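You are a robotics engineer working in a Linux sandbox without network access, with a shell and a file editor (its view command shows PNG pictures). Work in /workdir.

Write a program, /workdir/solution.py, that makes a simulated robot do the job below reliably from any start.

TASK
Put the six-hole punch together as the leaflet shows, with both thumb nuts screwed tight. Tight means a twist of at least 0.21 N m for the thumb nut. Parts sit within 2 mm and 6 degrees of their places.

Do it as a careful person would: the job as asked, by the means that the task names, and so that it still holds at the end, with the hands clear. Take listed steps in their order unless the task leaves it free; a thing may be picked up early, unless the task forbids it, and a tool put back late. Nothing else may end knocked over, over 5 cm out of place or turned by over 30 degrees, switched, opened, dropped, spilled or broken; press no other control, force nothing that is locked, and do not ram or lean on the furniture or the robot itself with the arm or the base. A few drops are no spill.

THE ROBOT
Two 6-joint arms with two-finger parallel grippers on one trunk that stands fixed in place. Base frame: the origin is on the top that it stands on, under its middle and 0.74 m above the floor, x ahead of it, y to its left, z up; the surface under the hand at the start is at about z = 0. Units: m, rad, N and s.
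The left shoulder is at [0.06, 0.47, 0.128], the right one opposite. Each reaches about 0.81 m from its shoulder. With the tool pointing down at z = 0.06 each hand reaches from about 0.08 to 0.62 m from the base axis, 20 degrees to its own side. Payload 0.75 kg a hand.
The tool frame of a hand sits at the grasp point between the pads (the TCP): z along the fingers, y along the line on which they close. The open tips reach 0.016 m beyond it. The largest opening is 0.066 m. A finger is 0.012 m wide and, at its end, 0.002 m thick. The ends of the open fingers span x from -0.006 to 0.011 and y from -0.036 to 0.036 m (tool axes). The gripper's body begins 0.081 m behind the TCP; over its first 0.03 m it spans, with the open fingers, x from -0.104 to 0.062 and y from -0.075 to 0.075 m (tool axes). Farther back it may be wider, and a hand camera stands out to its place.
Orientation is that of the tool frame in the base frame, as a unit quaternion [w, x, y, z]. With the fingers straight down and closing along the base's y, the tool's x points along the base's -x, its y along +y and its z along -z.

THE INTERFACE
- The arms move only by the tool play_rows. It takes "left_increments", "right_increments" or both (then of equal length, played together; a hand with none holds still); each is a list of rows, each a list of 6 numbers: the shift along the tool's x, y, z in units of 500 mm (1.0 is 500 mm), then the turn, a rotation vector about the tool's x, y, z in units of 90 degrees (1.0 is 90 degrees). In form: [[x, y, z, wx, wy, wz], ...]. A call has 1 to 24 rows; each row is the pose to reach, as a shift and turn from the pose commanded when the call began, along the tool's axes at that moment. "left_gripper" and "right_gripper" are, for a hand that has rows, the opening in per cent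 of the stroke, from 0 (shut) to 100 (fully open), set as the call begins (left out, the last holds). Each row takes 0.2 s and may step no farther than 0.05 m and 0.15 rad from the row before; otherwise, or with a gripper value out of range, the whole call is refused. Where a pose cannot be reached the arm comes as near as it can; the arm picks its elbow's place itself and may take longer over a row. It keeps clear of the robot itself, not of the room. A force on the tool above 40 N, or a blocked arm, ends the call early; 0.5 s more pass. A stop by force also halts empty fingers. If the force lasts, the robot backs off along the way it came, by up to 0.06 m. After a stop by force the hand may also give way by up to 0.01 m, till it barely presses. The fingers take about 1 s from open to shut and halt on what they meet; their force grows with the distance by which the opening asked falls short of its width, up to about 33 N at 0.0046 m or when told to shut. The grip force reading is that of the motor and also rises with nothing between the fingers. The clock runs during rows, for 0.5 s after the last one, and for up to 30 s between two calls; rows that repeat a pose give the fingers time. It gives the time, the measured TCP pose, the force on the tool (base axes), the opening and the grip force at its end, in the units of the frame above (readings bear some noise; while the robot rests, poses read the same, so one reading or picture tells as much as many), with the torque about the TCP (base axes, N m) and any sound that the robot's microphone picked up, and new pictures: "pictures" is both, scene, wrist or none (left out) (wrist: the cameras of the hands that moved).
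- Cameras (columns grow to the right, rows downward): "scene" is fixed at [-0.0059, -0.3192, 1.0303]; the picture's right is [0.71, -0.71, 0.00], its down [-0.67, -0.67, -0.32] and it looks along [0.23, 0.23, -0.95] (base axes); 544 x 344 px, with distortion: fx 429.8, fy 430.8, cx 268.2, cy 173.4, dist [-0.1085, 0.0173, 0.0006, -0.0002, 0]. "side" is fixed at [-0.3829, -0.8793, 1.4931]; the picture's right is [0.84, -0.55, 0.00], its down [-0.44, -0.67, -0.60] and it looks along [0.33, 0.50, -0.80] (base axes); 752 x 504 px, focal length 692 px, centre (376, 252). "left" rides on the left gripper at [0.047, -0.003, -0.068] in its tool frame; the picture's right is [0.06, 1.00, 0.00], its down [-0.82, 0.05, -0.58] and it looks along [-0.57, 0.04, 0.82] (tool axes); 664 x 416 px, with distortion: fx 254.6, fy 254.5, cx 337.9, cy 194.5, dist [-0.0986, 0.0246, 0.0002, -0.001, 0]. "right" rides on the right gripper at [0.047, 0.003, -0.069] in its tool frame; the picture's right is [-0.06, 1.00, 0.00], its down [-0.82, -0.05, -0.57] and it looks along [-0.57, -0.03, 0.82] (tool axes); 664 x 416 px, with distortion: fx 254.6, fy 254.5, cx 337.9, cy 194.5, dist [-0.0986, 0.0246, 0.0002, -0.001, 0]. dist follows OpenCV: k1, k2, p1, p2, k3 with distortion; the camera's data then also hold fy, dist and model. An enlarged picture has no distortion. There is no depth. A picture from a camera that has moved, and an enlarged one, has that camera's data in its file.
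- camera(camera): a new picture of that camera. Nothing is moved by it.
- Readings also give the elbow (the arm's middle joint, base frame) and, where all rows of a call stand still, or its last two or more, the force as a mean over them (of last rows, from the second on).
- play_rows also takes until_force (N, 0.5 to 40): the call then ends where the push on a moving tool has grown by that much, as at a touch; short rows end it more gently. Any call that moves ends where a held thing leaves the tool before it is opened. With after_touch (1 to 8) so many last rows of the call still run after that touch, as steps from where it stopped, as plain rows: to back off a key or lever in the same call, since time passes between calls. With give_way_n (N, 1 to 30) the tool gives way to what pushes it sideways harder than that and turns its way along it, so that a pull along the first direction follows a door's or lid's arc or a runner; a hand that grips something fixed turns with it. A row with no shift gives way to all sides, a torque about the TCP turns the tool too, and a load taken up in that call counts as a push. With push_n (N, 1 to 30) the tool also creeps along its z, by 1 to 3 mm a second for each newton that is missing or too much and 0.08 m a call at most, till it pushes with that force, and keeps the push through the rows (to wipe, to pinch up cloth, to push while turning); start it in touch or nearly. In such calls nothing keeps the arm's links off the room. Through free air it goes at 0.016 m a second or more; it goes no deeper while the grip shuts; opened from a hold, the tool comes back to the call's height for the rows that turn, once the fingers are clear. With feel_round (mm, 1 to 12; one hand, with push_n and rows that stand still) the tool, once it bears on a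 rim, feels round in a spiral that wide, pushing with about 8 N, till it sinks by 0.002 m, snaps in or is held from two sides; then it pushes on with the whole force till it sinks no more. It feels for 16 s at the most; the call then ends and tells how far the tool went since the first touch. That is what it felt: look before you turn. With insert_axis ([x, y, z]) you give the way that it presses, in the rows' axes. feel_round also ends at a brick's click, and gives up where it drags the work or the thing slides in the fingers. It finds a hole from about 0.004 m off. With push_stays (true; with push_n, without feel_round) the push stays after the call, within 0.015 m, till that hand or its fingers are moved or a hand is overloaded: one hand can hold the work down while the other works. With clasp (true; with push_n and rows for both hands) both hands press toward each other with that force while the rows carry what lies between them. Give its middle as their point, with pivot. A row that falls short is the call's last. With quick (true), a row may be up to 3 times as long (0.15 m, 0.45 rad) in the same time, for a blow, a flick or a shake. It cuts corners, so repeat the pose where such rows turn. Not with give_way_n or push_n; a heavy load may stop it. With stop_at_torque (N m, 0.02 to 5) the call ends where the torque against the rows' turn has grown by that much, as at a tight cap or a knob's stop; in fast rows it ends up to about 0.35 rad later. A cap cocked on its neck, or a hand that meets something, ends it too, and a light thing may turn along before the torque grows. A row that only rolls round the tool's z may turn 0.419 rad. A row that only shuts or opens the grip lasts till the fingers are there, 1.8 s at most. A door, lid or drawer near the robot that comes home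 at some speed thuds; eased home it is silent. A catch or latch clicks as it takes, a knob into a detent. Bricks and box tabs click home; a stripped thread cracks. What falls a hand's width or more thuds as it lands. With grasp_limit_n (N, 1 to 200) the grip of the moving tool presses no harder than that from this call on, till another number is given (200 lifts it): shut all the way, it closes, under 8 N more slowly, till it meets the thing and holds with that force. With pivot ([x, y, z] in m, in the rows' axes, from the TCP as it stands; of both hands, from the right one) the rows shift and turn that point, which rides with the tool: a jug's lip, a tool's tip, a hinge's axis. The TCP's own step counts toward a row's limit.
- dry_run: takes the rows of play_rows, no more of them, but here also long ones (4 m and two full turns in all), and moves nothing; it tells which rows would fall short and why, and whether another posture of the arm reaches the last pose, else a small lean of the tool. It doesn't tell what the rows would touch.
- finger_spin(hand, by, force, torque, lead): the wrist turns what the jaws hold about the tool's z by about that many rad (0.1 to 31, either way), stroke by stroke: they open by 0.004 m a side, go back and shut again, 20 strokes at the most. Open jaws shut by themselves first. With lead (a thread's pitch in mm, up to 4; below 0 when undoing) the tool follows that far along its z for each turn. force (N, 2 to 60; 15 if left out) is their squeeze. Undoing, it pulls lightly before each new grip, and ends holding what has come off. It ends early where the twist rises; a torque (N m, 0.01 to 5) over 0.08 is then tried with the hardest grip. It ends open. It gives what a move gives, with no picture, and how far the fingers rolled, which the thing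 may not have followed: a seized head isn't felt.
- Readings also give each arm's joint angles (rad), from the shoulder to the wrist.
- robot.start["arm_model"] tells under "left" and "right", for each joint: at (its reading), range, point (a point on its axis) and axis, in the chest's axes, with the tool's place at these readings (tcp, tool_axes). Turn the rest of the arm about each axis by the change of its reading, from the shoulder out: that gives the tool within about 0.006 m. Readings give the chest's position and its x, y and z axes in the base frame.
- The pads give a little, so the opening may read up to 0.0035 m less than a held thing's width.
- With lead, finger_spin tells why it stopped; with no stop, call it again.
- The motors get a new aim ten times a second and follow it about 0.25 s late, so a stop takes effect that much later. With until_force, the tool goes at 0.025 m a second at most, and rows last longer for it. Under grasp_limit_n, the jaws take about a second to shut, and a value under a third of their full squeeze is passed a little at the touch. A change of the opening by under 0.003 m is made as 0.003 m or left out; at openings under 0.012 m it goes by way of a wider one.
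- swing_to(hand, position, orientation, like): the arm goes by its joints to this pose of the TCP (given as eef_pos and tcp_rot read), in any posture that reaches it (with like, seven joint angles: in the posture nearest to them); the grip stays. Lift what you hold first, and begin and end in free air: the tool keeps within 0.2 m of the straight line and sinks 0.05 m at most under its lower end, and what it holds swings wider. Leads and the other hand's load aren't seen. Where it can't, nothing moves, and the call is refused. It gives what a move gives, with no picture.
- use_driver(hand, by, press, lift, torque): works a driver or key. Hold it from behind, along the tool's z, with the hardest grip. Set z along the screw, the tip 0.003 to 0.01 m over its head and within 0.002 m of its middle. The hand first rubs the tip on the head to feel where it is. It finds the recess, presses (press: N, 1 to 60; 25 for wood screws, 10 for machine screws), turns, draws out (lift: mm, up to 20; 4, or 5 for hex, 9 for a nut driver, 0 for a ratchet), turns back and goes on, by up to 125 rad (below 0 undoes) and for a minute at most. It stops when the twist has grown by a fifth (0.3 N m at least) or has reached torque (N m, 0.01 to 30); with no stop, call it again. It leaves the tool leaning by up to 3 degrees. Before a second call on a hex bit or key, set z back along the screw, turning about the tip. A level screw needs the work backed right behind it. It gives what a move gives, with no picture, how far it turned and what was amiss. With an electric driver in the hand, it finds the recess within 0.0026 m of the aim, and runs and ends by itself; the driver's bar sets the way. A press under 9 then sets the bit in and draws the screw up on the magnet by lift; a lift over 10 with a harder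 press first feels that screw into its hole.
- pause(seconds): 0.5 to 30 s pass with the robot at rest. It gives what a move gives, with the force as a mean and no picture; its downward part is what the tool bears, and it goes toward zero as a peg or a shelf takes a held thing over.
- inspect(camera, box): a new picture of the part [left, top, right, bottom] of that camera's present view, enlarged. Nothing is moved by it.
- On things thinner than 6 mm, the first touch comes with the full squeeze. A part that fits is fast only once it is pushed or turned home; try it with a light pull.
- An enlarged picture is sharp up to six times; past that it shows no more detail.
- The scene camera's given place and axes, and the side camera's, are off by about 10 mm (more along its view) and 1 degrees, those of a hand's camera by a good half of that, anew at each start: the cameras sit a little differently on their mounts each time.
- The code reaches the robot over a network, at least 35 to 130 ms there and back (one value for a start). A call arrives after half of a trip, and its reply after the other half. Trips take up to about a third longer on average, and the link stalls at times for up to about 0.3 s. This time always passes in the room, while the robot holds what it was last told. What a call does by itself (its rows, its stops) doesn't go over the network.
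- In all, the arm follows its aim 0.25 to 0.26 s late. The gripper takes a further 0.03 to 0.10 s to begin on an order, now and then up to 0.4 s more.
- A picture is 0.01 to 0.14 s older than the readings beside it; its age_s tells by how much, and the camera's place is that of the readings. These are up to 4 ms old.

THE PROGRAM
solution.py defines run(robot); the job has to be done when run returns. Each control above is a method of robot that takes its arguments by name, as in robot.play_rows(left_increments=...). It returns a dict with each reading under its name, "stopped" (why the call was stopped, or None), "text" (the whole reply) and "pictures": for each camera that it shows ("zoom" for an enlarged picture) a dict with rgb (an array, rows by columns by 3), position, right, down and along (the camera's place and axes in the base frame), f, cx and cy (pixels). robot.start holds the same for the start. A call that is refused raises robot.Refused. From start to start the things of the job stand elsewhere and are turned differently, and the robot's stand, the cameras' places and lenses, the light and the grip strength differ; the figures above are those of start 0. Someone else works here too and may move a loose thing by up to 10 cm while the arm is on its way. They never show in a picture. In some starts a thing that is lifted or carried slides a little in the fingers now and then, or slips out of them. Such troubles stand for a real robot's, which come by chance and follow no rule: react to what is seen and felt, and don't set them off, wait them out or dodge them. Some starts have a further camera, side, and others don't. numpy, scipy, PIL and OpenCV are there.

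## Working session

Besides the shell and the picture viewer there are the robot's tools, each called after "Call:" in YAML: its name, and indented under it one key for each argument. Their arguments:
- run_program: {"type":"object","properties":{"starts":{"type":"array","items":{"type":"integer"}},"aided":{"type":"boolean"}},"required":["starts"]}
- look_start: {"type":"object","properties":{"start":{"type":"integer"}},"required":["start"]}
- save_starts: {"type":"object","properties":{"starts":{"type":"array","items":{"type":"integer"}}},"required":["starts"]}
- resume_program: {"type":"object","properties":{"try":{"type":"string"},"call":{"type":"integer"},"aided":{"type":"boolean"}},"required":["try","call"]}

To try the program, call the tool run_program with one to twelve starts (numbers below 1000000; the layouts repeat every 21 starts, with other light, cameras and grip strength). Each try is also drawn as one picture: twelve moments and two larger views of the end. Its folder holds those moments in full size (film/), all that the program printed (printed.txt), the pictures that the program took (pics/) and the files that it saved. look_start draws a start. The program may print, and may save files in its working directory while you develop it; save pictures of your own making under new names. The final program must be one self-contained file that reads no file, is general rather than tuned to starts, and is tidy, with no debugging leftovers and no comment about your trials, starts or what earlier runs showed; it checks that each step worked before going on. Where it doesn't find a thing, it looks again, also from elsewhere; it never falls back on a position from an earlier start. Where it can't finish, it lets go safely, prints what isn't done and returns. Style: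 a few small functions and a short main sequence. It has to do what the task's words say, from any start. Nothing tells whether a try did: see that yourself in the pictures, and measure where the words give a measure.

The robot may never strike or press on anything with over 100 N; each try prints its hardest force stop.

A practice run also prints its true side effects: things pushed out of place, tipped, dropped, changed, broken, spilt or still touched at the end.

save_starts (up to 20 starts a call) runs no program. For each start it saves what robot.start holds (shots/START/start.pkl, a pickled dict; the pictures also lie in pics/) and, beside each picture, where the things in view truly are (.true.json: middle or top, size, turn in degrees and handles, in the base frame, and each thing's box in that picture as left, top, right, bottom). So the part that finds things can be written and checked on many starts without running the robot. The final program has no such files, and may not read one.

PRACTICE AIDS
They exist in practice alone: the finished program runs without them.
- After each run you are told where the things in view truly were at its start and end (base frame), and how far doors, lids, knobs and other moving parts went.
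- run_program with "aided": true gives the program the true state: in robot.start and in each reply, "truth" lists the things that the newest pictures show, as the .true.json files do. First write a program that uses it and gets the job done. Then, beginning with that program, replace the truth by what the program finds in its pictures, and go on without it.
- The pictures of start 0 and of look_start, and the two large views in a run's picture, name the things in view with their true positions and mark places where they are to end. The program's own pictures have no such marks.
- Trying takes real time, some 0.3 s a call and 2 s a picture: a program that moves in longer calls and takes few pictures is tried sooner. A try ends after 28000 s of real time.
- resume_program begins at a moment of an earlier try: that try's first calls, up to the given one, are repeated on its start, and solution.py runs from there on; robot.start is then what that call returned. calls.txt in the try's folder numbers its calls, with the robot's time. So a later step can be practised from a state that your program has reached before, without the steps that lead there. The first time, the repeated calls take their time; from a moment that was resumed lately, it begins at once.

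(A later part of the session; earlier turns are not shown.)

```bash
cd /workdir; cp -r src src_ctx7a; ls runs/015_start29/fits | tr '\n' ' '; echo; ls runs/015_start22/fits | tr '\n' ' '; cat l.sh m.py
```

```text
0097_die.jpg 0097_die.pkl 0103_die.jpg 0103_die.pkl 0103_foot.jpg 0103_foot.pkl 0108_die.jpg 0108_die.pkl 0110_die.jpg 0110_die.pkl 0112_die.jpg 0112_die.pkl 0114_die.jpg 0114_die.pkl 0117_die.jpg 0117_die.pkl 0122_spacer.jpg 0122_spacer.pkl 0129_foot.jpg 0129_foot.pkl 0130_spacer.jpg 0130_spacer.pkl 0139_spacer.jpg 0139_spacer.pkl 0145_spacer.jpg 0145_spacer.pkl 0153_foot.jpg 0153_foot.pkl 0154_spacer.jpg 0154_spacer.pkl 0162_spacer.jpg 0162_spacer.pkl 0166_guide.jpg 0166_guide.pkl 0172_foot.jpg 0172_foot.pkl 0172_guide.jpg 0172_guide.pkl 0179_guide.jpg 0179_guide.pkl 0181_guide.jpg 0181_guide.pkl 0183_guide.jpg 0183_guide.pkl 0185_guide.jpg 0185_guide.pkl 0188_guide.jpg 0188_guide.pkl 0192_thumb.jpg 0192_thumb.pkl 0200_foot.jpg 0200_foot.pkl 0200_thumb.jpg 0200_thumb.pkl 0209_thumb.jpg 0209_thumb.pkl 0212_foot.jpg 0212_foot.pkl 0212_thumb.jpg 0212_thumb.pkl 0230_foot.jpg 0230_foot.pkl 0230_thumb.jpg 0230_thumb.pkl 0245_foot.jpg 0245_foot.pkl 0245_thumb.jpg 0245_thumb.pkl 0261_foot.jpg 0261_foot.pkl 0261_thumb.jpg 0261_thumb.pkl 0284_foot.jpg 0284_foot.pkl 0284_thumb.jpg 0284_thumb.pkl 0291_thumb.jpg 0291_thumb.pkl 0297_foot.jpg 0297_foot.pkl 0297_thumb.jpg 0297_thumb.pkl 0308_thumb.jpg 0308_thumb.pkl 0311_foot.jpg 0311_foot.pkl 0311_thumb.jpg 0311_thumb.pkl 0330_foot.jpg 0330_foot.pkl 0330_thumb.jpg 0330_thumb.pkl 0352_foot.jpg 0352_foot.pkl 0352_thumb.jpg 0352_thumb.pkl 0371_foot.jpg 0371_foot.pkl 0371_thumb.jpg 0371_thumb.pkl 0397_foot.jpg 0397_foot.pkl 0397_thumb.jpg 0397_thumb.pkl 0403_spring.jpg 0403_spring.pkl 0409_guide.jpg 0409_guide.pkl 0410_spring.jpg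 0410_spring.pkl 0417_spring.jpg 0417_spring.pkl 0420_spring.jpg 0420_spring.pkl 0424_spring.jpg 0424_spring.pkl 0431_guide.jpg 0431_guide.pkl 0432_spring.jpg 0432_spring.pkl 0441_spring.jpg 0441_spring.pkl 0444_spring.jpg 0444_spring.pkl 0448_spring.jpg 0448_spring.pkl 0459_guide.jpg 0459_guide.pkl 0460_spring.jpg 0460_spring.pkl 0467_spring.jpg 0467_spring.pkl 0470_spring.jpg 0470_spring.pkl 0474_spring.jpg 0474_spring.pkl 0480_guide.jpg 0480_guide.pkl 0481_spring.jpg 0481_spring.pkl 0493_spring.jpg 0493_spring.pkl 0496_spring.jpg 0496_spring.pkl 0499_spring.jpg 0499_spring.pkl 0504_spring.jpg 0504_spring.pkl 0511_guide.jpg 0511_guide.pkl 0512_spring.jpg 0512_spring.pkl 0520_spring.jpg 0520_spring.pkl 0523_spring.jpg 0523_spring.pkl 0528_spring.jpg 0528_spring.pkl 0542_guide.jpg 0542_guide.pkl 0543_spring.jpg 0543_spring.pkl 0551_spring.jpg 0551_spring.pkl 0554_spring.jpg 0554_spring.pkl 0740_spring.jpg 0740_spring.pkl 0867_spring.jpg 0867_spring.pkl 
0096_die.jpg 0096_die.pkl 0102_die.jpg 0102_die.pkl 0102_foot.jpg 0102_foot.pkl 0107_die.jpg 0107_die.pkl 0109_die.jpg 0109_die.pkl 0111_die.jpg 0111_die.pkl 0113_die.jpg 0113_die.pkl 0116_die.jpg 0116_die.pkl 0121_spacer.jpg 0121_spacer.pkl 0127_foot.jpg 0127_foot.pkl 0128_spacer.jpg 0128_spacer.pkl 0140_spacer.jpg 0140_spacer.pkl 0145_spacer.jpg 0145_spacer.pkl 0151_foot.jpg 0151_foot.pkl 0152_spacer.jpg 0152_spacer.pkl 0162_spacer.jpg 0162_spacer.pkl 0167_guide.jpg 0167_guide.pkl 0175_foot.jpg 0175_foot.pkl 0175_guide.jpg 0175_guide.pkl 0178_guide.jpg 0178_guide.pkl 0180_guide.jpg 0180_guide.pkl 0182_guide.jpg 0182_guide.pkl 0184_guide.jpg 0184_guide.pkl 0187_guide.jpg 0187_guide.pkl 0191_thumb.jpg 0191_thumb.pkl 0198_foot.jpg 0198_foot.pkl 0198_thumb.jpg 0198_thumb.pkl 0206_thumb.jpg 0206_thumb.pkl 0209_foot.jpg 0209_foot.pkl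 0209_thumb.jpg 0209_thumb.pkl 0224_foot.jpg 0224_foot.pkl 0224_thumb.jpg 0224_thumb.pkl 0244_foot.jpg 0244_foot.pkl 0244_thumb.jpg 0244_thumb.pkl 0260_foot.jpg 0260_foot.pkl 0260_thumb.jpg 0260_thumb.pkl 0290_foot.jpg 0290_foot.pkl 0290_thumb.jpg 0290_thumb.pkl 0297_thumb.jpg 0297_thumb.pkl 0303_foot.jpg 0303_foot.pkl 0303_thumb.jpg 0303_thumb.pkl 0310_thumb.jpg 0310_thumb.pkl 0313_foot.jpg 0313_foot.pkl 0313_thumb.jpg 0313_thumb.pkl 0332_foot.jpg 0332_foot.pkl 0332_thumb.jpg 0332_thumb.pkl 0350_foot.jpg 0350_foot.pkl 0350_thumb.jpg 0350_thumb.pkl 0367_foot.jpg 0367_foot.pkl 0367_thumb.jpg 0367_thumb.pkl 0394_foot.jpg 0394_foot.pkl 0394_thumb.jpg 0394_thumb.pkl 0401_spring.jpg 0401_spring.pkl 0414_guide.jpg 0414_guide.pkl 0415_spring.jpg 0415_spring.pkl 0427_spring.jpg 0427_spring.pkl 0430_spring.jpg 0430_spring.pkl 0433_guide.jpg 0433_guide.pkl 0434_spring.jpg 0434_spring.pkl 0446_spring.jpg 0446_spring.pkl 0449_spring.jpg 0449_spring.pkl 0452_guide.jpg 0452_guide.pkl 0453_spring.jpg 0453_spring.pkl 0465_spring.jpg 0465_spring.pkl 0468_spring.jpg 0468_spring.pkl 0471_guide.jpg 0471_guide.pkl 0472_spring.jpg 0472_spring.pkl 0483_spring.jpg 0483_spring.pkl 0486_spring.jpg 0486_spring.pkl 0489_guide.jpg 0489_guide.pkl 0490_spring.jpg 0490_spring.pkl 0502_spring.jpg 0502_spring.pkl 0505_spring.jpg 0505_spring.pkl 0508_spring.jpg 0508_spring.pkl 0567_spring.jpg 0567_spring.pkl 0576_guide.jpg 0576_guide.pkl 0577_spring.jpg 0577_spring.pkl 0584_spring.jpg 0584_spring.pkl 0586_spring.jpg 0586_spring.pkl 0589_guide.jpg 0589_guide.pkl 0590_spring.jpg 0590_spring.pkl 0602_spring.jpg 0602_spring.pkl 0604_spring.jpg 0604_spring.pkl 0607_guide.jpg 0607_guide.pkl 0608_spring.jpg 0608_spring.pkl 0616_spring.jpg 0616_spring.pkl 0618_spring.jpg 0618_spring.pkl 0621_guide.jpg 0621_guide.pkl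 0622_spring.jpg 0622_spring.pkl 0628_spring.jpg 0628_spring.pkl 0630_spring.jpg 0630_spring.pkl 0633_guide.jpg 0633_guide.pkl 0634_spring.jpg 0634_spring.pkl 0640_spring.jpg 0640_spring.pkl 0642_spring.jpg 0642_spring.pkl 0645_guide.jpg 0645_guide.pkl 0646_spring.jpg 0646_spring.pkl 0658_spring.jpg 0658_spring.pkl 0660_spring.jpg 0660_spring.pkl 0665_spring.jpg 0665_spring.pkl 0734_spring.jpg 0734_spring.pkl 0748_spring.jpg 0748_spring.pkl 0757_spring.jpg 0757_spring.pkl 0763_guide.jpg 0763_guide.pkl 0764_spring.jpg 0764_spring.pkl 0769_spring.jpg 0769_spring.pkl 0772_spring.jpg 0772_spring.pkl 0777_spring.jpg 0777_spring.pkl 0784_guide.jpg 0784_guide.pkl 0785_spring.jpg 0785_spring.pkl 0792_spring.jpg 0792_spring.pkl 0795_spring.jpg 0795_spring.pkl 0798_spring.jpg 0798_spring.pkl 0802_spring.jpg 0802_spring.pkl 0810_guide.jpg 0810_guide.pkl 0811_spring.jpg 0811_spring.pkl 0816_spring.jpg 0816_spring.pkl 0819_spring.jpg 0819_spring.pkl 0823_spring.jpg 0823_spring.pkl 0830_guide.jpg 0830_guide.pkl 0831_spring.jpg 0831_spring.pkl 0837_spring.jpg 0837_spring.pkl 0840_spring.jpg 0840_spring.pkl 0845_spring.jpg 0845_spring.pkl 0853_guide.jpg 0853_guide.pkl 0854_spring.jpg 0854_spring.pkl 0860_spring.jpg 0860_spring.pkl 0863_spring.jpg 0863_spring.pkl 0868_spring.jpg 0868_spring.pkl 0876_guide.jpg 0876_guide.pkl 0877_spring.jpg 0877_spring.pkl 0881_spring.jpg 0881_spring.pkl 0884_spring.jpg 0884_spring.pkl 0889_pin.jpg 0889_pin.pkl 0895_guide.jpg 0895_guide.pkl 0896_pin.jpg 0896_pin.pkl 0904_pin.jpg 0904_pin.pkl 0909_pin.jpg 0909_pin.pkl 0916_guide.jpg 0916_guide.pkl 0917_pin.jpg 0917_pin.pkl 0942_pin.jpg 0942_pin.pkl 0946_pin.jpg 0946_pin.pkl 0952_guide.jpg 0952_guide.pkl 0953_pin.jpg 0953_pin.pkl 0960_pin.jpg 0960_pin.pkl 0964_pin.jpg 0964_pin.pkl 0970_guide.jpg 0970_guide.pkl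 0971_pin.jpg 0971_pin.pkl 0986_pin.jpg 0986_pin.pkl 1043_pin.jpg 1043_pin.pkl 1050_guide.jpg 1050_guide.pkl 1051_pin.jpg 1051_pin.pkl 1062_pin.jpg 1062_pin.pkl 1066_pin.jpg 1066_pin.pkl 1073_guide.jpg 1073_guide.pkl 1074_pin.jpg 1074_pin.pkl 1085_pin.jpg 1085_pin.pkl 1090_press.jpg 1090_press.pkl 1103_guide.jpg 1103_guide.pkl 1103_press.jpg 1103_press.pkl 1114_press.jpg 1114_press.pkl 1116_press.jpg 1116_press.pkl 1119_press.jpg 1119_press.pkl #!/bin/bash
# l.sh run from to : compact log
awk -v a=${2:-90} -v b=${3:-99999} '$1+0>=a && $1+0<=b && $1 ~ /^[0-9]+$/' /workdir/runs/$1/log.txt | grep -v -E ' err |CHECK|merit|spin time' | sed -E 's/ +/ /g;s/\[ /[/g;s/ \]/]/g' | cut -c1-${W:-200}
#!/usr/bin/env python3
# montage: m.py cols scale files...
import sys,cv2,numpy as np,os
cols,k=int(sys.argv[1]),float(sys.argv[2]);F=[f for f in sys.argv[3:] if os.path.exists(f) or print("missing",f)];w,h=int(664*k),int(416*k);ims=[]
for f in F:
    im=cv2.resize(cv2.imread(f),(w,h),interpolation=cv2.INTER_AREA if k<1 else cv2.INTER_CUBIC)
    p=f.split('/');cv2.putText(im,(p[1][4:].replace('start','') if len(p)>2 else '')+' '+os.path.basename(f)[:-4],(3,12),0,.45,(0,255,255),1,cv2.LINE_AA);ims.append(im)
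ims+=[np.zeros((h,w,3),np.uint8)]*(-len(ims)%cols)
cv2.imwrite('/workdir/v/a.png',np.vstack([np.hstack(ims[i:i+cols]) for i in range(0,len(ims),cols)]))
```

```bash
cd /workdir; for r in 22 24 25 29 30 31 32 33 36 38 40 56; do echo == $r; grep -h "fit guide bar\|fit foot" runs/015_start$r/log.txt | awk '{print}' | cut -c1-100 | sed 's/  */ /g' | tr '\n' ';' | cut -c1-2400; echo; done
```

```text
== 22
 102 fit foot q 0.79 [ 1.09 0.21 0.61 -0.11 -0.4 -0.13]; 128 fit foot q 0.86 [-1.49 0.11 0.47 -0.11 0.22 -0.65]; 152 fit foot q 0.8 [ 1.06 -0.21 0.75 -0.13 -0.5 1.08]; 167 fit guide bar q 0.9 [ 0.1 0.5 -0.05 -1.07 -1.73 1.74]; 175 fit guide bar q 0.83 [-0.13 0.28 0.23 1.29 4.98 -1.73]; 175 fit foot q 0.8 [ 0.4 -0.06 0.27 -0.24 0.13 -0.05]; 178 fit guide bar q 0.86 [ 0.11 0. -0.03 1.15 -13.47 0.53]; 180 fit guide bar q 0.9 [0.01 0.02 0.02 1.06 2.04 0.33]; 182 fit guide bar q 0.92 [ 0.01 0.01 -0. 0.87 1.72 -0.09]; 184 fit guide bar q 0.93 [0. 0.01 0.01 1.16 0.43 0.01]; 187 fit guide bar q 0.96 [ 0.55 -0.19 -0.13 8.17 0.91 -0.25]; 198 fit foot q 0.8 [-0.6 0.12 0.9 -0.18 -0.67 0.18]; 209 fit foot q 0.84 [ 0.81 -0.14 1.22 -0.36 0.04 1.05]; 224 fit foot q 0.85 [ 0.48 -0.07 1.01 -0.04 0.93 -0.3 ]; 244 fit foot q 0.86 [ 0.01 0.24 1.01 -0.23 0.83 -0.74]; 260 fit foot q 0.79 [-0.88 -0.17 0.83 -0.25 -0.05 1.59]; 290 fit foot q 0.88 [-2.7 -0.06 0.7 -0.3 -0.01 -0.04]; 303 fit foot q 0.88 [ 1.69 -0.02 0.46 -0.14 0.19 -2.47]; 313 fit foot q 0.9 [ 0.09 0.22 0.57 -0.21 -0.34 0.81]; 332 fit foot q 0.9 [-0.04 -0.16 0.35 0.1 -0.02 -1.15]; 350 fit foot q 0.9 [ 0.01 -0.27 0.34 0.41 -0.77 0.85]; 367 fit foot q 0.89 [-0.17 0.21 0.26 0.31 -0.14 -0.88]; 394 fit foot q 0.9 [ 0.06 0.02 -0.01 0.11 0.41 0.4 ]; 415 fit guide bar q 0.9 [-0.73 -0.23 0.34 2.11 -1.29 5.21]; 434 fit guide bar q 0.9 [-0.37 -0.16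 0.67 2.72 -1.12 -0.41]; 453 fit guide bar q 0.91 [ 0.47 0.13 0.76 2.12 -1.44 0.25]; 472 fit guide bar q 0.9 [-0.22 -0.17 0.43 2.35 -1.07 0.48]; 490 fit guide bar q 0.89 [-0.11 0.11 0.73 2.4 -1.53 1.04]; 577 fit guide bar q 0.85 [-0.98 -0.12 0.72 2.85 -1.13 3.67]; 590 fit guide bar q 0.83 [ 0.07 -0.35 0.48 1.48 -0.16 -0.73]; 608 fit guide bar q 0.74 [-0.3 0.29 1.44 2.1 -0.33 2.27]; 622 fit guide bar q 0.82 [ 0.59 -0.31 0.42 1.38 -0.38 -1.03]; 634 fit guide bar q 0.87 [-0.34 0.17 0.61 1.19 -0.03 -0.53]; 646 fit guide bar q 0.86 [ 0.1 -0.31 0.43 0.73 0.95 -0.47]; 764 fit guide bar q 0.92 [-0.45 -0.5 0.07 0.62 0.46 -0.6 ]; 785 fit guide bar q 0.9 [-0.07 -0.31 0.45 2.14 0.02 -0.52]; 811 fit guide bar q 0.79 [-0.45 0.2 0.49 -1.34 -0.01 1.93]; 831 fit guide bar q 0.86 [ 0.22 -0.32 0.31 -0.44 0.36 -2.05]; 854 fit guide bar q 0.9 [ 0.42 0.4 -0.6 -0.08 0.12 -0.97]; 877 fit guide bar q 0.71 [-0.74 -0.4 0.83 0.58 0.76 2.33]; 896 fit guide bar q 0.88 [ 0.51 0.21 0.02 0.89 0.16 -0.98]; 917 fit guide 

== 24
 114 fit foot q 0.81 [-0.47 0.18 0.45 0.02 0.57 -0.34]; 139 fit foot q 0.88 [-0.05 -0.34 0.53 -0.03 0. -1.39]; 162 fit foot q 0.87 [ 0.72 0.56 0.35 -0.01 -0.74 1.99]; 175 fit guide bar q 0.91 [ 0.15 0.12 0.24 -0.35 0.2 -1.32]; 181 fit guide bar q 0.84 [-0.25 0.19 -0.23 1.91 -1.8 2.07]; 181 fit foot q 0.8 [ 0.73 -0.46 0.69 0.16 -0.28 -0.01]; 184 fit guide bar q 0.84 [ 0.19 0.05 0.07 2.82 -13.04 0.87]; 186 fit guide bar q 0.85 [ 0. -0. 0.02 0.9 1.24 0.21]; 188 fit guide bar q 0.91 [ 0.06 0.01 0.02 -0.25 -5.68 0.83]; 190 fit guide bar q 0.95 [-0.01 0. -0.06 0.3 0.93 0.4 ]; 193 fit guide bar q 0.96 [ 0.76 -0.06 -0.1 1.42 -0.24 0.83]; 205 fit foot q 0.87 [-0.7 0.08 0.01 0.02 -0.48 2.36]; 219 fit foot q 0.9 [-0.12 0.54 0.88 -0.07 -0.12 -2.13]; 235 fit foot q 0.89 [ 0.06 -0.26 0.51 -0.04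 -0.36 0.79]; 250 fit foot q 0.89 [-0.03 -0.91 0.28 0.17 -0.41 7.07]; 265 fit foot q 0.89 [ 0.24 0.72 0.63 -0. -0.3 -4.91]; 292 fit foot q 0.9 [ 0.02 0.5 0.66 0.04 -0.97 -3.5 ]; 308 fit foot q 0.88 [-0.69 -0.38 0.48 -0.03 0.04 0.71]; 322 fit foot q 0.88 [0.18 0.06 0.48 0.08 0.11 0.32]; 341 fit foot q 0.88 [-0. -0.03 0.5 0.52 -0.74 0.79]; 362 fit foot q 0.88 [-0.22 0.35 0.44 0.4 -0.77 0.99]; 383 fit foot q 0.88 [-0.16 0.55 0.34 0.45 0.4 4.35]; 414 fit foot q 0.89 [ 0.11 -0.93 0.59 0.42 -0.41 -7.51]; 441 fit guide bar q 0.92 [-0.76 -0.14 0.07 -1.31 -0.51 2.04]; 461 fit guide bar q 0.89 [ 0.06 -0.02 0.12 2.52 0.06 -1.1 ]; 482 fit guide bar q 0.88 [-0.06 0.12 0.19 -0.55 -0.25 -1.39]; 508 fit guide bar q 0.9 [ 0.26 -0.02 -0.33 -0.22 -0.07 -0.94]; 532 fit guide bar q 0.89 [-0.23 0.07 -0.02 -0.08 1.26 -0.91]; 616 fit guide bar q 0.84 [-0.33 -1.23 -0.14 -0.23 -0.05 0.76]; 630 fit guide bar q 0.84 [-0.31 0.13 -0.45 -0.6 0.02 0.78]; 642 fit guide bar q 0.84 [ 0.05 0.15 -0.08 -0.28 0.16 -3.26]; 656 fit guide bar q 0.84 [ 0.17 -0.03 -0.23 -0.38 0.22 -0.43]; 670 fit guide bar q 0.84 [ 0.04 0.09 -0.06 -0.26 0.11 0.92]; 694 fit guide bar q 0.85 [ 0.14 0.05 -0.62 0.39 0.11 -2.38]; 715 fit guide bar q 0.83 [-0.48 -0.23 -0.78 -0.3 0.36 -0.51]; 737 fit guide bar q 0.84 [ 0.33 0.03 -0.26 1.36 0.29 3.91]; 758 fit guide bar q 0.8 [-0.77 0.21 -0.64 1.16 -0.51 1.55]; 785 fit guide bar q 0.8 [ 0.17 0.15 0.53 1.32 -0.11 0.36]; 810 fit guide bar q 0.41 [-0.25 0.27 -0.27 0.08 -0.04 -2.46]; 832 fit guide bar q 0.76 [ 0.87 -0.24 0.01 0.26 -0.32 2.71];

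== 25
 101 fit foot q 0.79 [ 0.35 0.03 0.61 0.11 -0.08 -0.6 ]; 126 fit foot q 0.82 [ 0.09 0.33 0.65 -0.15 -0.48 0.58]; 148 fit foot q 0.86 [-0.77 -0.33 0.13 -0.1 1.31 0.92]; 162 fit guide bar q 0.89 [ 0.05 -0.13 0.66 -0.42 1.71 -0.4 ]; 169 fit guide bar q 0.84 [-0.04 0.13 -0.44 1.23 -1.87 0.03]; 169 fit foot q 0.79 [ 1.27 0.16 0.53 -0.17 -0.52 -0.3 ]; 175 fit guide bar q 0.86 [ 0.09 0.02 -0.05 1.37 -4.14 0.26]; 177 fit guide bar q 0.89 [-0.01 0. -0.01 0.35 0.08 -0. ]; 179 fit guide bar q 0.9 [-0.08 -0. 0.06 0.58 4.7 -0.08]; 182 fit guide bar q 0.92 [ 0.11 0.02 -0.08 0.87 -6.26 -0.05]; 184 fit guide bar q 0.93 [-0.04 0. 0.02 1.19 3.46 0.05]; 187 fit guide bar q 0.94 [ 0.26 -0.13 0.08 1.01 -0.25 -1.96]; 200 fit foot q 0.83 [-0.37 0.03 0.71 -0.13 -0.46 0.56]; 215 fit foot q 0.91 [-0.94 -0.02 0.7 -0.15 -0.59 0.29]; 232 fit foot q 0.91 [-0.07 0.49 0.65 -0.31 -0.72 -6.03]; 248 fit foot q 0.91 [ 0.24 0.28 0.27 -0.3 -1.12 -0.59]; 264 fit foot q 0.9 [-0.12 -0.34 0.5 -0.26 -1.25 2.85]; 284 fit foot q 0.91 [-0.05 -0.98 0.38 -0.19 -0.21 7.45]; 301 fit foot q 0.9 [ 0.07 0.37 0.12 -0.09 1.53 -5.3 ]; 318 fit foot q 0.91 [-0.18 0.01 0.11 -0.17 1.71 0.22]; 338 fit foot q 0.91 [ 0.18 -0.57 -0.13 -0.16 1.07 -3.32]; 360 fit foot q 0.91 [ 0.07 0.44 0.27 -0. 0.09 1.35]; 382 fit foot q 0.91 [-0.26 -0.86 0.12 -0.3 0.59 -5.76]; 406 fit foot q 0.91 [ 0.25 1.31 0.32 -0.07 -0.26 10.2 ]; 420 fit guide bar q 0.92 [-0.62 -0.14 0.01 -1.03 -0.17 -2.36]; 442 fit guide bar q 0.88 [-0.15 0.03 0.45 1.13 -0. 3.83]; 467 fit guide bar q 0.84 [ 0.15 -0.39 -0.26 -0.55 -0.07 -3.65]; 491 fit guide bar q 0.89 [ 0.05 0.66 0.46 1.18 0.82 -5.09]; 517 fit guide bar q 0.88 [-0.09 -0.31 0.03 -0.69 0.18 2.47]; 542 fit guide bar q 0.83 [ 0.29 -0.05 -0.17 -0.35 0.11 0.48]; 568 fit guide bar q 0.85 [-0.02 0.02 -0.39 -0.15 1.03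 -2.44]; 591 fit guide bar q 0.81 [-0.05 -0.27 -0.38 0.72 -0.37 3.18]; 611 fit guide bar q 0.81 [-0.55 -0.4 -0.62 0.46 0.88 2.44]; 633 fit guide bar q 0.89 [ 0.44 0.83 -0.4 1.5 0.1 -0.58]; 653 fit guide bar q 0.78 [-0.05 -0.52 -0.2 -0.05 -0.03 1.09]; 743 fit guide bar q 0.8 [-0.33 -0.42 0.25 -1.29 -0.38 1.61]; 766 fit guide bar q 0.46 [-0.22 0.18 -0.05 0.08 -0.05 0.15];

== 29
 103 fit foot q 0.8 [ 0.23 0.01 0.2 0.33 -0.78 -0.26]; 130 fit foot q 0.87 [-0.38 0.01 0.06 -0.04 -0.11 0.42]; 154 fit foot q 0.85 [ 0.14 -0.26 0.17 0.02 -0.22 0.86]; 166 fit guide bar q 0.86 [-0.08 -0. -0.04 -1.13 -0.35 0.8 ]; 172 fit guide bar q 0.82 [ 0.01 -0.16 -0.07 -3.08 1.06 -0.46]; 172 fit foot q 0.8 [ 0.73 -0.06 0.39 0.24 -0.74 -0.58]; 179 fit guide bar q 0.81 [ 0.07 -0.03 0.05 -2.11 -14.97 -0.6 ]; 181 fit guide bar q 0.86 [-0. -0.02 0.02 -1.03 -1.47 -0.19]; 183 fit guide bar q 0.88 [-0.07 0. -0.03 -0.59 12.02 -0.57]; 185 fit guide bar q 0.91 [ 0.06 0. -0.02 -0.41 -0.84 -0.18]; 188 fit guide bar q 0.93 [ 0.39 -0.22 -0.1 -9.98 0.64 0.51]; 200 fit foot q 0.84 [-0.49 0.03 -0.04 -0.01 -0.03 0.85]; 212 fit foot q 0.91 [-0.21 0.25 0.35 -0.21 0.31 -1.52]; 230 fit foot q 0.86 [-0.01 -0.05 0.16 0.03 -0.02 0.86]; 245 fit foot q 0.87 [-0.06 0.3 0.08 0.29 0.49 -1.81]; 261 fit foot q 0.86 [ 0.08 -0.39 0.12 0.18 -0.56 1.61]; 284 fit foot q 0.85 [ 0.27 0.02 0.06 0.24 -0.01 0.09]; 297 fit foot q 0.86 [-0.62 -0.11 0.4 0.05 0.42 -1.45]; 311 fit foot q 0.91 [ 0.07 0.27 0.61 0.03 -0.86 0.83]; 330 fit foot q 0.87 [ 0.23 -0.22 0.48 -0.13 -0.18 -0.08]; 352 fit foot q 0.88 [-0.06 -0.01 0.38 -0.26 -1.08 -0.22]; 371 fit foot q 0.87 [-0.26 -0.11 0.26 -0.39 -1.28 0.75]; 397 fit foot q 0.87 [-0.02 0.27 0.21 -0.1 0.08 -0.03]; 410 fit guide bar q 0.82 [-0.24 0.12 0.11 -1.63 -0.05 -1.32]; 432 fit guide bar q 0.85 [-0.19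 -0.39 0.29 1.8 -0.43 13.72]; 460 fit guide bar q 0.86 [ -0.04 0.77 0.37 -0. -0.25 -14.11]; 481 fit guide bar q 0.9 [-0.05 0.2 -0.06 0.13 -0.02 -1.31]; 512 fit guide bar q 0.71 [ 0.04 -0.22 0.06 -0.19 0.2 1.89]; 543 fit guide bar q 0.76 [-0.22 -1.02 -0.71 -1.18 0.2 -9.14];

== 30
 101 fit foot q 0.8 [ 0.28 0.09 -0.14 0.26 0.04 -0.27]; 129 fit foot q 0.88 [-0.18 -0.09 0.34 0.14 0.12 0.47]; 153 fit foot q 0.87 [-0.13 -0.21 0.49 0.06 0.03 0.23]; 167 fit guide bar q 0.87 [-0.13 -0.22 0.01 -0.35 -0.47 -1.23]; 174 fit guide bar q 0.83 [ 0.47 -0.19 -0.25 -2.87 -3.4 -0.37]; 174 fit foot q 0.79 [ 1.01 0.15 0.22 0.22 -0.22 -1.06]; 184 fit guide bar q 0.87 [ 0.14 -0.01 -0.02 -1.31 -9.79 -0.53]; 186 fit guide bar q 0.88 [ 0.02 0. -0. -0.27 0.05 -0.06]; 188 fit guide bar q 0.88 [-0.18 0. -0.03 0.46 17.92 0.16]; 191 fit guide bar q 0.88 [-0.04 0.01 -0.03 0.02 5.02 -0.24]; 193 fit guide bar q 0.89 [ 0.05 -0.01 0.02 -0.54 -3.32 -0.03]; 196 fit guide bar q 0.9 [ 0.59 -0.04 -0.12 -5.22 -1.85 -2.68]; 207 fit foot q 0.88 [-0.85 0.25 0.36 0.07 -1.07 0.89]; 217 fit foot q 0.89 [ 0.12 0.14 0.4 0.03 -1.28 -0.15]; 233 fit foot q 0.91 [ 0.1 -0.32 0.21 0.16 -1.04 -0.35]; 249 fit foot q 0.91 [-0.36 0.86 0.44 0.46 0.59 -4.64]; 265 fit foot q 0.9 [ 0.28 -0.39 0.3 0.41 -0.31 0.63]; 289 fit foot q 0.91 [ 0.02 -0.8 0.37 0.5 -0.21 7.86]; 309 fit foot q 0.87 [-0.19 0.43 0.3 0.03 -0.23 -2.19]; 328 fit foot q 0.91 [ 0.28 -0.04 0.29 0.08 -0.99 -1.13]; 345 fit foot q 0.9 [ 0.06 -0.61 0.24 0.49 -0.66 -5.14]; 367 fit foot q 0.9 [ 0.15 -0.27 0.19 0.47 -0.67 -1.56]; 389 fit foot q 0.9 [-0.35 -0.05 -0.15 0.27 0.06 1.48]; 414 fit foot q 0.9 [-0.39 0.97 -0.08 0.25 0.76 6.74]; 428 fit guide bar q 0.87 [-0.53 0.06 -0. -0.12 0.48 -4.6 ]; 453 fit guide bar q 0.88 [-0.45 -0.18 0.51 1.62 -0.3 0.98]; 472 fit guide bar q 0.86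 [ 0.29 -0.33 0.28 0.27 0.46 0.27]; 492 fit guide bar q 0.81 [ 0.11 0.3 -0.18 0.07 0.11 -2.49]; 512 fit guide bar q 0.84 [-0.45 -0.22 -0.02 0.63 -0.06 2.1 ]; 541 fit guide bar q 0.79 [ 0.05 -0.3 0.17 0.56 0.08 -3.8 ]; 572 fit guide bar q 0.83 [0.33 0.95 0.4 0.11 0.19 2.93]; 594 fit guide bar q 0.85 [ 0.56 -0.46 0.45 0.1 -0.06 -0.46]; 620 fit guide bar q 0.86 [-0.65 -0.18 0.3 1.4 0.8 -0.35]; 651 fit guide bar q 0.78 [-0.03 0.08 0.11 -2.34 -0.27 0.58]; 676 fit guide bar q 0.8 [ 0.04 -0.07 0.65 -2.19 -0.1 1.59]; 702 fit guide bar q 0.81 [-0.86 0.25 0.36 -0.52 -0.32 -1.98]; 723 fit guide bar q 0.73 [ 0.92 -0.02 0.22 -0.42 0.83 -1.9 ];

== 31
 115 fit foot q 0.79 [-0.25 -0.02 0.23 -0.33 -0.32 1.36]; 143 fit foot q 0.84 [ 0.58 -0.12 -0.12 -0.01 -0.55 -1.21]; 163 fit foot q 0.88 [-0.34 -0.07 0.29 0.17 0.88 0.26]; 178 fit guide bar q 0.92 [ 0.5 0.35 0.45 1.24 -0.81 -1.35]; 184 fit guide bar q 0.86 [ 0.17 0.2 -0.11 1.82 -0.29 0.39]; 184 fit foot q 0.8 [-0.31 0.11 0.31 -0.43 0.13 0.43]; 189 fit guide bar q 0.86 [ 0. 0.02 -0.01 1.56 -0.05 0.29]; 191 fit guide bar q 0.89 [ 0.01 -0.01 -0.01 -0.11 -0.12 0.15]; 194 fit guide bar q 0.91 [ 0.04 0. -0.02 0.05 -1.59 0.28]; 196 fit guide bar q 0.94 [ 0.01 0.01 -0.02 0.69 -0.17 -0.05]; 199 fit guide bar q 0.96 [ 0.21 0.06 -0.5 5.15 -2.77 0.17]; 210 fit foot q 0.82 [-0.07 -0.16 0.61 0.14 0.57 -0.27]; 221 fit foot q 0.9 [ 0.2 0.22 0.33 0.58 -0.67 -0.74]; 237 fit foot q 0.87 [ 0.29 -0.04 0.38 0.43 0.28 -1.38]; 253 fit foot q 0.83 [-1.27 0.49 -0.04 0.15 -1.61 -1.84]; 269 fit foot q 0.86 [-0.31 -0.31 0.06 0.27 -0.83 1.19]; 297 fit foot q 0.85 [ 1.49 -0.21 0.03 0.22 -0.56 1. ]; 311 fit foot q 0.84 [ 0.46 -0.06 0.17 0.06 -0.52 1.65]; 322 fit foot q 0.9 [ 0.15 0.01 -0.21 0.17 1.47 0.28]; 338 fit foot q 0.86 [ 0.62 0.08 0.03 0.1 0.53 -0.5 ]; 353 fit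 foot q 0.88 [ 0.06 -0.38 -0.09 0.18 -0.12 -2.57]; 370 fit foot q 0.88 [ 0.01 0.08 -0.17 -0.01 -0.36 1.08]; 392 fit foot q 0.86 [-0.1 0.37 -0.14 0.42 -0.12 1.84]; 408 fit guide bar q 0.92 [-1.58 0.11 -0.36 0.03 -0.08 -1.92]; 427 fit guide bar q 0.89 [ 0.01 -0.03 -0.11 0.66 0.17 2.92]; 447 fit guide bar q 0.79 [ 0.15 0.4 -0.23 -0. 0.24 9.65]; 470 fit guide bar q 0.87 [ -0.16 -0.7 0.48 -2.76 -0.76 -12.62]; 494 fit guide bar q 0.88 [-0.37 0.39 0.74 -0.2 -0.33 -4.81]; 520 fit guide bar q 0.75 [ 0.71 0.83 -0.88 -0.24 -0.92 -6.29]; 536 fit guide bar q 0.59 [-0.75 -1.43 -0.03 0.46 -0.02 9.44]; 559 fit guide bar q 0.58 [ 0.33 1.45 -0.14 -0.04 -0.45 -8.08]; 582 fit guide bar q 0.65 [-0.08 -1.19 0.37 -1.84 0.25 8.57]; 600 fit guide bar q 0.63 [ 0.25 -0.1 0.19 -2.11 -0.65 0.31]; 629 fit guide bar q 0.8 [-0.03 0.31 -0.01 1.92 -0.49 -1.02]; 650 fit guide bar q 0.83 [-0.19 -0.43 0.08 -0.57 0.34 0.77]; 672 fit guide bar q 0.66 [-0.06 0.41 0.13 -2.79 -0.11 2.01]; 704 fit guide bar q 0.82 [ 0.05 0.25 0.06 -0.86 -0.13 0.12];

== 32
 468 fit foot q 0.8 [-0.37 -0.16 0.33 -0.34 -0.01 -0.8 ]; 495 fit foot q 0.8 [ 0.56 0.32 0.18 -0.06 -0.16 1.21]; 516 fit foot q 0.88 [-0.48 -0.48 0.09 -0.09 1.5 -0.08]; 533 fit guide bar q 0.88 [-0.11 -0.16 0.22 -0.46 1.69 0.93]; 541 fit guide bar q 0.89 [-0.08 0.14 -6.46 2.13 9.21 5.38]; 541 fit foot q 0.81 [-0.07 0.29 0.17 -0.56 0.3 -2.61]; 545 fit guide bar q 0.88 [ 0.05 0.02 -0.12 1.96 -3.48 0.22]; 547 fit guide bar q 0.93 [ 0.03 0.03 0.06 1.4 -2.53 0.01]; 550 fit guide bar q 0.92 [ 0.04 0.01 -0.06 1.24 -1.16 0.12]; 552 fit guide bar q 0.95 [ 0.03 -0. -0.01 0.76 -3.29 -0.02]; 555 fit guide bar q 0.96 [ 0.11 0.04 0.02 8.89 -1.05 -0.31]; 569 fit foot q 0.86 [ 0.48 -0.31 0.46 0.06 0.33 3.23]; 578 fit foot q 0.91 [-0.32 -0.12 0.11 -0.14 0.37 -1.81]; 596 fit foot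 q 0.89 [-0.16 -0.03 0.33 -0.28 -0.21 -3.2 ]; 611 fit foot q 0.91 [ 0.1 -0.17 -0. -0.28 0.47 0.39]; 629 fit foot q 0.9 [-0.21 -0.52 0.03 0.03 0.49 -1.49]; 658 fit foot q 0.91 [ 0.22 1.6 0.18 -0.31 -0.34 9.48]; 674 fit foot q 0.85 [ 0.47 -0.7 0.35 -0.02 -0.4 -2.72]; 694 fit foot q 0.89 [-0.2 0.2 0.56 -0.1 0.37 -1.54]; 716 fit foot q 0.87 [-0.07 0.58 0.78 0.12 1. -4.05]; 736 fit foot q 0.87 [-0.05 0.23 0.69 0.12 1.25 -1.13]; 755 fit foot q 0.87 [ 0.09 -0.31 0.76 0.12 0.94 3.74]; 777 fit foot q 0.9 [ 0.22 -0.08 0.78 0.44 1.49 0.06]; 824 fit guide bar q 0.89 [ 0.5 0.49 0.06 0.85 0.45 -0.18]; 845 fit guide bar q 0.82 [ 0.14 1.13 -0.02 1.42 1. 12.34]; 859 fit guide bar q 0.81 [-0.38 -0.03 -0.15 0.98 1.05 1.43]; 884 fit guide bar q 0.86 [ 0.21 -1.34 0.03 -0.23 -0.48 -13.21]; 913 fit guide bar q 0.9 [ 0.05 -0.09 -0.28 0.04 -0.19 -2.63]; 939 fit guide bar q 0.83 [ 0.26 0.78 -0.35 0.51 -0.15 -6.03]; 967 fit guide bar q 0.85 [-0.28 -0.34 -0.15 0.69 0.13 3.04]; 993 fit guide bar q 0.8 [-0.63 0.16 -0.11 0.39 -0.47 5.23];1018 fit guide bar q 0.73 [-0.05 -0.05 0.28 0.9 1.22 0.01];1042 fit guide bar q 0.76 [ 0.13 1.05 -0.32 2.22 0.69 -9.29];1119 fit guide bar q 0.84 [ -0.52 1.15 0. 0.09 0.83 -13.28];1144 fit guide bar q 0.81 [-0.21 -1.1 0.75 4.76 0.02 13.78];1166 fit guide bar q 0.54 [ 0.01 0.59 -0.51 0.13 0.12 -13.05];1198 fit guide bar q 0.79 [ 0.78 -1.03 0.13 0.6 -0.42 10.57];

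== 33
 116 fit foot q 0.79 [ 0.92 0.25 0.25 -0.13 -0.24 0.48]; 145 fit foot q 0.78 [-0.88 -0.3 0.46 -0.02 -0.41 0.5 ]; 166 fit foot q 0.76 [-0.07 -0.38 0.34 -0.05 0.28 -3.06]; 181 fit guide bar q 0.9 [ 0.07 0.04 0.03 -0.94 -1.33 0.13]; 189 fit guide bar q 0.83 [-0.83 0.07 -3.06 -2.15 1.39 0.36]; 189 fit foot q 0.81 [ 0.75 0.52 0.27 -0.48 -0.2 2.65]; 198 fit guide bar q 0.86 [ 0.02 -0.01 -0.05 -0.62 -1.65 -0.24]; 200 fit guide bar q 0.89 [-0.01 -0.01 0. -0.44 0.34 -0.11]; 202 fit guide bar q 0.92 [-0.13 0.02 -0.02 0.95 13.26 -0.14]; 204 fit guide bar q 0.93 [-0.01 0.01 0.03 1.26 1.62 0.04]; 207 fit guide bar q 0.96 [ 1.19 -0.3 -0.41 4.73 0.27 1.06]; 219 fit foot q 0.87 [-0.91 -0.22 0.53 -0.18 0.13 0.25]; 230 fit foot q 0.9 [ 0.06 -0.41 0.55 0.03 -0.74 -0.01]; 245 fit foot q 0.91 [-0.01 -0.4 0.34 -0.13 -0.44 -5.88]; 263 fit foot q 0.91 [-0.08 -0.02 0.3 -0.25 -0.38 1.48]; 282 fit foot q 0.91 [ 0.2 0.16 0.44 -0.36 -0.88 0.56]; 307 fit foot q 0.91 [-0.02 0.75 0.08 -0.4 -0.47 5.14]; 320 fit foot q 0.84 [ 0.28 0.27 0.49 -0.09 -0.39 -0.55]; 336 fit foot q 0.89 [-1.65 -0.57 0.91 0. 1.07 2.1 ]; 352 fit foot q 0.89 [-0.01 0.92 0.72 -0.22 0.26 -4.01]; 367 fit foot q 0.9 [-0.09 -0.29 0.53 -0.4 -0.06 1.09]; 382 fit foot q 0.89 [-0.21 -0.03 0.85 -0.29 0.41 -2.03]; 405 fit foot q 0.9 [ 0.09 -0.38 0.54 -0.19 -0.11 3.81]; 420 fit guide bar q 0.93 [-1.25 -0.23 -0.17 -0.24 0.2 -0.78]; 441 fit guide bar q 0.91 [-0.1 0.13 0.15 2.34 1.01 1.98]; 463 fit guide bar q 0.8 [ 0.19 -0.35 0.3 -0.64 0.28 0.49]; 547 fit guide bar q 0.92 [-0. -0.38 -0.02 0.56 0.75 -2.42]; 568 fit guide bar q 0.89 [ 0.25 0.17 -0.27 -0.05 0.16 0.87]; 588 fit guide bar q 0.84 [-0.12 -0.11 -0.31 -0.32 0.08 -0.04]; 611 fit guide bar q 0.88 [0.05 0.18 0.63 2.09 0. 1.85]; 632 fit guide bar q 0.88 [-0.41 -0.23 0.36 2.32 0.49 0.05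]; 652 fit guide bar q 0.88 [0.26 0.23 0.39 2.64 0.59 0.6 ]; 664 fit guide bar q 0.85 [-0.14 -0.25 0.04 2.22 0.68 -1.07]; 680 fit guide bar q 0.89 [ 0.22 -0.11 -0.05 2.57 0.12 1.51]; 695 fit guide bar q 0.89 [-0.32 0.06 0.09 2.6 0.64 -1.69]; 804 fit guide bar q 0.8 [-0.32 0.14 -0.09 -0.08 0.4 -1.36]; 907 fit guide bar q 0.58 [ 0. -0.11 0.17 0.08 -0.05 2.83]; 931 fit guide bar q 0.79 [-0.03 0.29 0.53 -0.81 -0.31 -1.75]; 955 fit guide bar q 0.86 [-0.02 -0.06 0.87 0.18 0.88 -0.77]; 980 fit guide bar q 0.89 [-0.29 0.22 -0.14 1.91 0.34 1.81];1003 fit guide bar q 0.76 [-0.15 -0.08 0.14 -0.01 0.06 -1.32]

== 36
 103 fit foot q 0.81 [ 0.82 -0.02 -0.15 0.2 -0.07 -0.54]; 130 fit foot q 0.84 [-0.93 -0.37 0.38 -0.1 0.29 0.43]; 156 fit foot q 0.88 [-0.28 0.28 -0.08 0.07 -1.15 1.77]; 172 fit guide bar q 0.88 [-0.11 0.12 -0.09 -0.79 -2.89 0.44]; 180 fit guide bar q 0.83 [ 0.15 -0.14 -0.23 -3.78 0.16 0.38]; 180 fit foot q 0.77 [-0.41 0.16 0.14 0.14 0.63 -2.73]; 186 fit guide bar q 0.81 [ 0.15 -0.01 -0.01 -0.7 -10.48 -0.49]; 188 fit guide bar q 0.84 [-0.05 0. 0.09 -0.28 -0.17 -0.45]; 190 fit guide bar q 0.84 [ 0.05 0.01 -0.01 0.2 -4.68 1.01]; 192 fit guide bar q 0.9 [ 0.02 0.01 -0.02 -0.5 -1.54 -0.51]; 195 fit guide bar q 0.9 [ 0.36 0.25 -0.26 -3.31 -0.36 1.87]; 206 fit foot q 0.88 [ 0.19 -0.13 -0.42 0.09 -0.66 2.74]; 222 fit foot q 0.91 [ 0.2 0.01 0.13 -0.2 -1.11 -1.17]; 239 fit foot q 0.89 [-0.5 0.49 0.01 -0.66 0.48 -3.72]; 254 fit foot q 0.89 [ 0.1 0.03 0.03 -0.32 1.46 -1.34]; 270 fit foot q 0.9 [-0.02 0.47 0.07 -0.45 1.05 -1.95]; 295 fit foot q 0.89 [ 0.03 -1.14 0.09 -0.51 1.03 9.1 ]; 311 fit foot q 0.85 [ 0.75 0.06 0.35 -0.07 0.23 -3.8 ]; 320 fit foot q 0.9 [-0.24 -0.3 0.16 0.18 1.88 -0.94]; 342 fit foot q 0.89 [-0.12 -1.05 0.15 -0.3 1.39 -6.55]; 364 fit foot q 0.9 [0.11 0.37 0.17 0.07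 1.03 2.19]; 386 fit foot q 0.91 [ 0.08 0.54 0.11 -0.28 1.48 1.22]; 417 fit foot q 0.9 [-0.17 0.61 0.22 -0.6 0.82 4.97];

== 38
 108 fit foot q 0.81 [ 0.68 0.04 0.28 0.38 -0.46 -1.11]; 134 fit foot q 0.86 [-0.57 0.01 0.37 -0.01 -0.05 2.05]; 154 fit foot q 0.87 [ 0.2 0.22 0.18 -0. 0.49 -0.94]; 167 fit guide bar q 0.89 [-0.07 0.34 0.04 -1.62 -0.09 0.91]; 180 fit guide bar q 0.86 [-0.37 -0.12 0.67 0.04 1.95 -1.54]; 180 fit foot q 0.82 [-0.82 -0.25 0.37 0.23 0.32 -1.17]; 185 fit guide bar q 0.86 [-0. -0.02 -0. -0.3 0.39 0.24]; 187 fit guide bar q 0.86 [-0.02 0.01 0.05 -0.98 3.77 0.27]; 189 fit guide bar q 0.88 [-0.07 -0.01 -0.04 -0.55 4.39 1.52]; 192 fit guide bar q 0.87 [ 0.07 0.03 -0. -0.28 -0.79 2.46]; 194 fit guide bar q 0.93 [ 0.05 -0.01 -0.05 -0.74 2.78 0.48]; 197 fit guide bar q 0.94 [ 0.11 0.3 -0.22 -4.79 -1.95 1.48]; 207 fit foot q 0.89 [ 0.67 0.18 0.44 -0.13 -0.27 1.94]; 222 fit foot q 0.89 [ 0.01 -0.21 0.3 0.3 -0.43 -2.05]; 238 fit foot q 0.91 [-0.02 -0.1 0.29 -0. -0.83 -3.05]; 255 fit foot q 0.88 [ 0.08 -0.06 0.1 -0.14 -0.65 0.28]; 270 fit foot q 0.91 [-0.31 -0.24 0.17 -0.14 -0.4 -1.39]; 290 fit foot q 0.88 [-0. 1.16 -0.23 -0.51 0.27 9.6 ]; 305 fit foot q 0.88 [-0.12 -0.6 0.02 0.07 -0.71 -3.58]; 315 fit foot q 0.91 [-0.18 0.33 0.44 0.01 -0.24 -1.41]; 331 fit foot q 0.89 [-0.27 0.2 0.01 -0.32 -0.19 -3.38]; 347 fit foot q 0.91 [-0.03 -0.14 0.08 0.19 -0.67 2.28]; 363 fit foot q 0.9 [ 0.23 -0.04 -0.21 0. -1.04 -0.24]; 384 fit foot q 0.88 [-0.28 -0.88 0.16 -0.06 0.46 6.41]; 397 fit guide bar q 0.91 [ 0.57 1.04 -0.79 2.68 -1.9 -4.64]; 416 fit guide bar q 0.84 [-0.43 -0.35 0.64 2.61 -0.6 -0.45]; 443 fit guide bar q 0.86 [ 0.08 0.23 0.42 2.52 -1.28 -0.46]; 466 fit guide bar q 0.92 [-0.01 -0.35 -0.24 0.15 0. -2.78]; 492 fit guide bar q 0.89 [ 0.05 -0.18 -0.15 0.22 -0.11 1.07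]; 515 fit guide bar q 0.83 [-0.39 0.43 -0.3 0.4 -0.01 1.79]; 537 fit guide bar q 0.78 [ 0.66 -0.25 0.66 1.74 -0.55 -1.02]; 557 fit guide bar q 0.79 [-0.22 -0.18 0.53 -0.79 0.18 0.57]; 579 fit guide bar q 0.83 [ 0.07 0.06 0.68 2.14 -0.15 -1.51]; 604 fit guide bar q 0.82 [-0. 0.21 -0.29 -1.48 0.21 2.3 ]; 628 fit guide bar q 0.83 [-0.47 -0.43 0.66 -1.74 0.04 1.03]; 652 fit guide bar q 0.83 [-0.34 0.28 0.8 -0.46 -0.38 -0.51]; 674 fit guide bar q 0.82 [ 0.97 -0.21 -0.21 -0.25 -0.42 -1.26];

== 40
 118 fit foot q 0.8 [ 0.52 -0.31 -0.08 -0.34 -0.37 0.16]; 150 fit foot q 0.84 [-0.05 0.39 -0.01 0.03 -0.6 0.93]; 175 fit foot q 0.84 [-0.43 -0.35 -0.01 0.03 0.06 -1.56]; 188 fit guide bar q 0.91 [ 0.1 0.15 -0.02 -0.23 -2.2 0.73]; 195 fit guide bar q 0.85 [ 0.48 -0.18 0.56 -3.43 -3.2 1.57]; 195 fit foot q 0.81 [ 1.35 0.07 0.29 -0.41 -0.69 -0.9 ]; 204 fit guide bar q 0.86 [ 0.02 -0.02 0.04 -2.19 0.88 -0.35]; 206 fit guide bar q 0.88 [ 0. -0.01 -0. -0.61 0.39 -0.16]; 208 fit guide bar q 0.88 [ 0. -0.01 0.01 -1.71 4.12 0.21]; 210 fit guide bar q 0.95 [ 0.02 -0. -0. -0.96 0.28 -0.41]; 213 fit guide bar q 0.96 [ 0.96 0.22 -0.34 -1.44 -3.68 1.96]; 224 fit foot q 0.82 [-0.86 0.15 0.02 0.03 -0.52 2.99]; 235 fit foot q 0.8 [-0.06 -0.11 0.07 0.01 -1.22 0.91]; 251 fit foot q 0.82 [ 0.82 -0.81 -0.05 -0.3 -1.27 -6.81]; 266 fit foot q 0.83 [-0.2 0.22 0.09 -0.43 -1.16 1.12]; 282 fit foot q 0.85 [-0.94 0.19 -0.17 -0.31 -1.45 0.89]; 312 fit foot q 0.9 [-0.09 0.02 0.01 -0.44 -0.22 2.65]; 402 fit foot q 0.81 [ 0.33 -0.23 0.31 0.07 -0.18 0.89]; 489 fit foot q 0.88 [ 0.28 1.19 -1.32 -0.44 -0.15 0.56]; 501 fit foot q 0.88 [-0.01 -0.43 -1.12 -0.31 -0.15 0.22]; 519 fit foot q 0.88 [ 0.02 0.49 -1.79 -0.66 -0.16 0.48]; 545 fit foot q 0.91 [-0.21 -1.29 0.36 -0.6 -0.23 -0.26];

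== 56
 99 fit foot q 0.8 [-0.02 -0.17 0.14 0.12 0.02 -0.15]; 127 fit foot q 0.84 [-0.08 0.32 0.27 0.07 0.41 -0.9 ]; 153 fit foot q 0.87 [ 0.45 -0.02 0.27 0.03 -0.29 2.3 ]; 169 fit guide bar q 0.9 [-0.04 -0.25 -0.05 0.23 -1.51 0.38]; 177 fit guide bar q 0.86 [-0.27 -0.24 -0.08 1.1 2.71 0.51]; 177 fit foot q 0.81 [-0.07 -0.17 0.27 0.36 0.24 -2.11]; 181 fit guide bar q 0.88 [ 0.06 0. 0.02 0.76 -4.6 -0.24]; 183 fit guide bar q 0.88 [ 0.03 0.02 -0.01 0.97 -1.06 -0.04]; 186 fit guide bar q 0.88 [ 0.02 0.03 -0.04 0.64 2.12 0.49]; 188 fit guide bar q 0.92 [ 0.01 -0. -0.03 0.67 -0.88 -0.03]; 191 fit guide bar q 0.96 [ -0.19 0.29 -0.19 -10.07 1.83 1.26]; 204 fit foot q 0.87 [ 0.18 -0.02 0.32 0.05 0.15 1.81]; 217 fit foot q 0.89 [ 0.19 0.14 0.54 0.46 -1.03 0.66]; 233 fit foot q 0.85 [ 0.23 -0.69 0.08 0.34 -0.02 -3.63]; 248 fit foot q 0.86 [ 0.02 -0.08 -0.11 0.41 0.28 -1.58]; 270 fit foot q 0.84 [-0.18 0.13 0.32 0.36 0.05 0.58]; 290 fit foot q 0.85 [ 0.5 1.11 -0.25 0.58 0.24 7.77]; 305 fit foot q 0.83 [-1.3 -0.71 0.48 0.14 -0.16 -4.79]; 321 fit foot q 0.9 [-0.46 0.15 0.23 -0.11 -0.63 -0.37]; 343 fit foot q 0.86 [ 0.21 0.55 -0.03 0.06 -0.76 -3.86]; 365 fit foot q 0.85 [ 0.15 0.05 0.2 0.24 -0.14 -1.38]; 387 fit foot q 0.84 [-0.39 0.01 0.03 0.46 -0.28 1.66]; 415 fit foot q 0.89 [-0.11 -0.71 0.36 -0.32 0.51 7.55]; 429 fit guide bar q 0.86 [-0.89 0.57 0.22 0.6 -0.71 -2.61]; 445 fit guide bar q 0.84 [ 0.14 -0.01 0.06 0.33 -0.99 0.17]; 470 fit guide bar q 0.89 [-0.35 -0.41 0.13 -2.15 0.2 5.35]; 489 fit guide bar q 0.86 [-0.12 0.14 -0.23 0.48 0.28 -5.55]; 514 fit guide bar q 0.84 [ 0.04 -0.39 0.5 1.03 -0.05 -4.4 ]; 537 fit guide bar q 0.84 [ 0.06 0.34 0.53 0.27 0.53 -0.08]; 557 fit guide bar q 0.83 [ 0.07 0.03 -0.09 0.26 -0.02 0.71]; 582 fit guide bar q 0.87 [-0.07 0.03 -0.16 -2.27 -0.33 2.84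]; 600 fit guide bar q 0.9 [ 0.66 0.13 0.61 -0.36 -1.44 0.81]; 620 fit guide bar q 0.87 [-0.57 0.11 0.39 0.23 0.41 0.67]; 647 fit guide bar q 0.84 [ 0.12 0.16 0.37 0.71 -0.2 -0.83]; 666 fit guide bar q 0.81 [ 0.17 -0.24 0.15 -2.69 0.22 1.03]; 690 fit guide bar q 0.83 [ 0.01 0.17 0.58 -0.46 0.05 -0.48]; 710 fit guide bar q 0.8 [-0.25 -0.1 0.37 -0.64 -0.04 -0.15];
```

```bash
cd /workdir; ./m.py 2 1 runs/015_start29/fits/0542_guide.jpg runs/015_start29/fits/0431_guide.jpg runs/015_start22/fits/0916_guide.jpg runs/015_start22/fits/0970_guide.jpg runs/015_start32/fits/1118_guide.jpg runs/015_start32/fits/1143_guide.jpg
```

```text
(no output)
```

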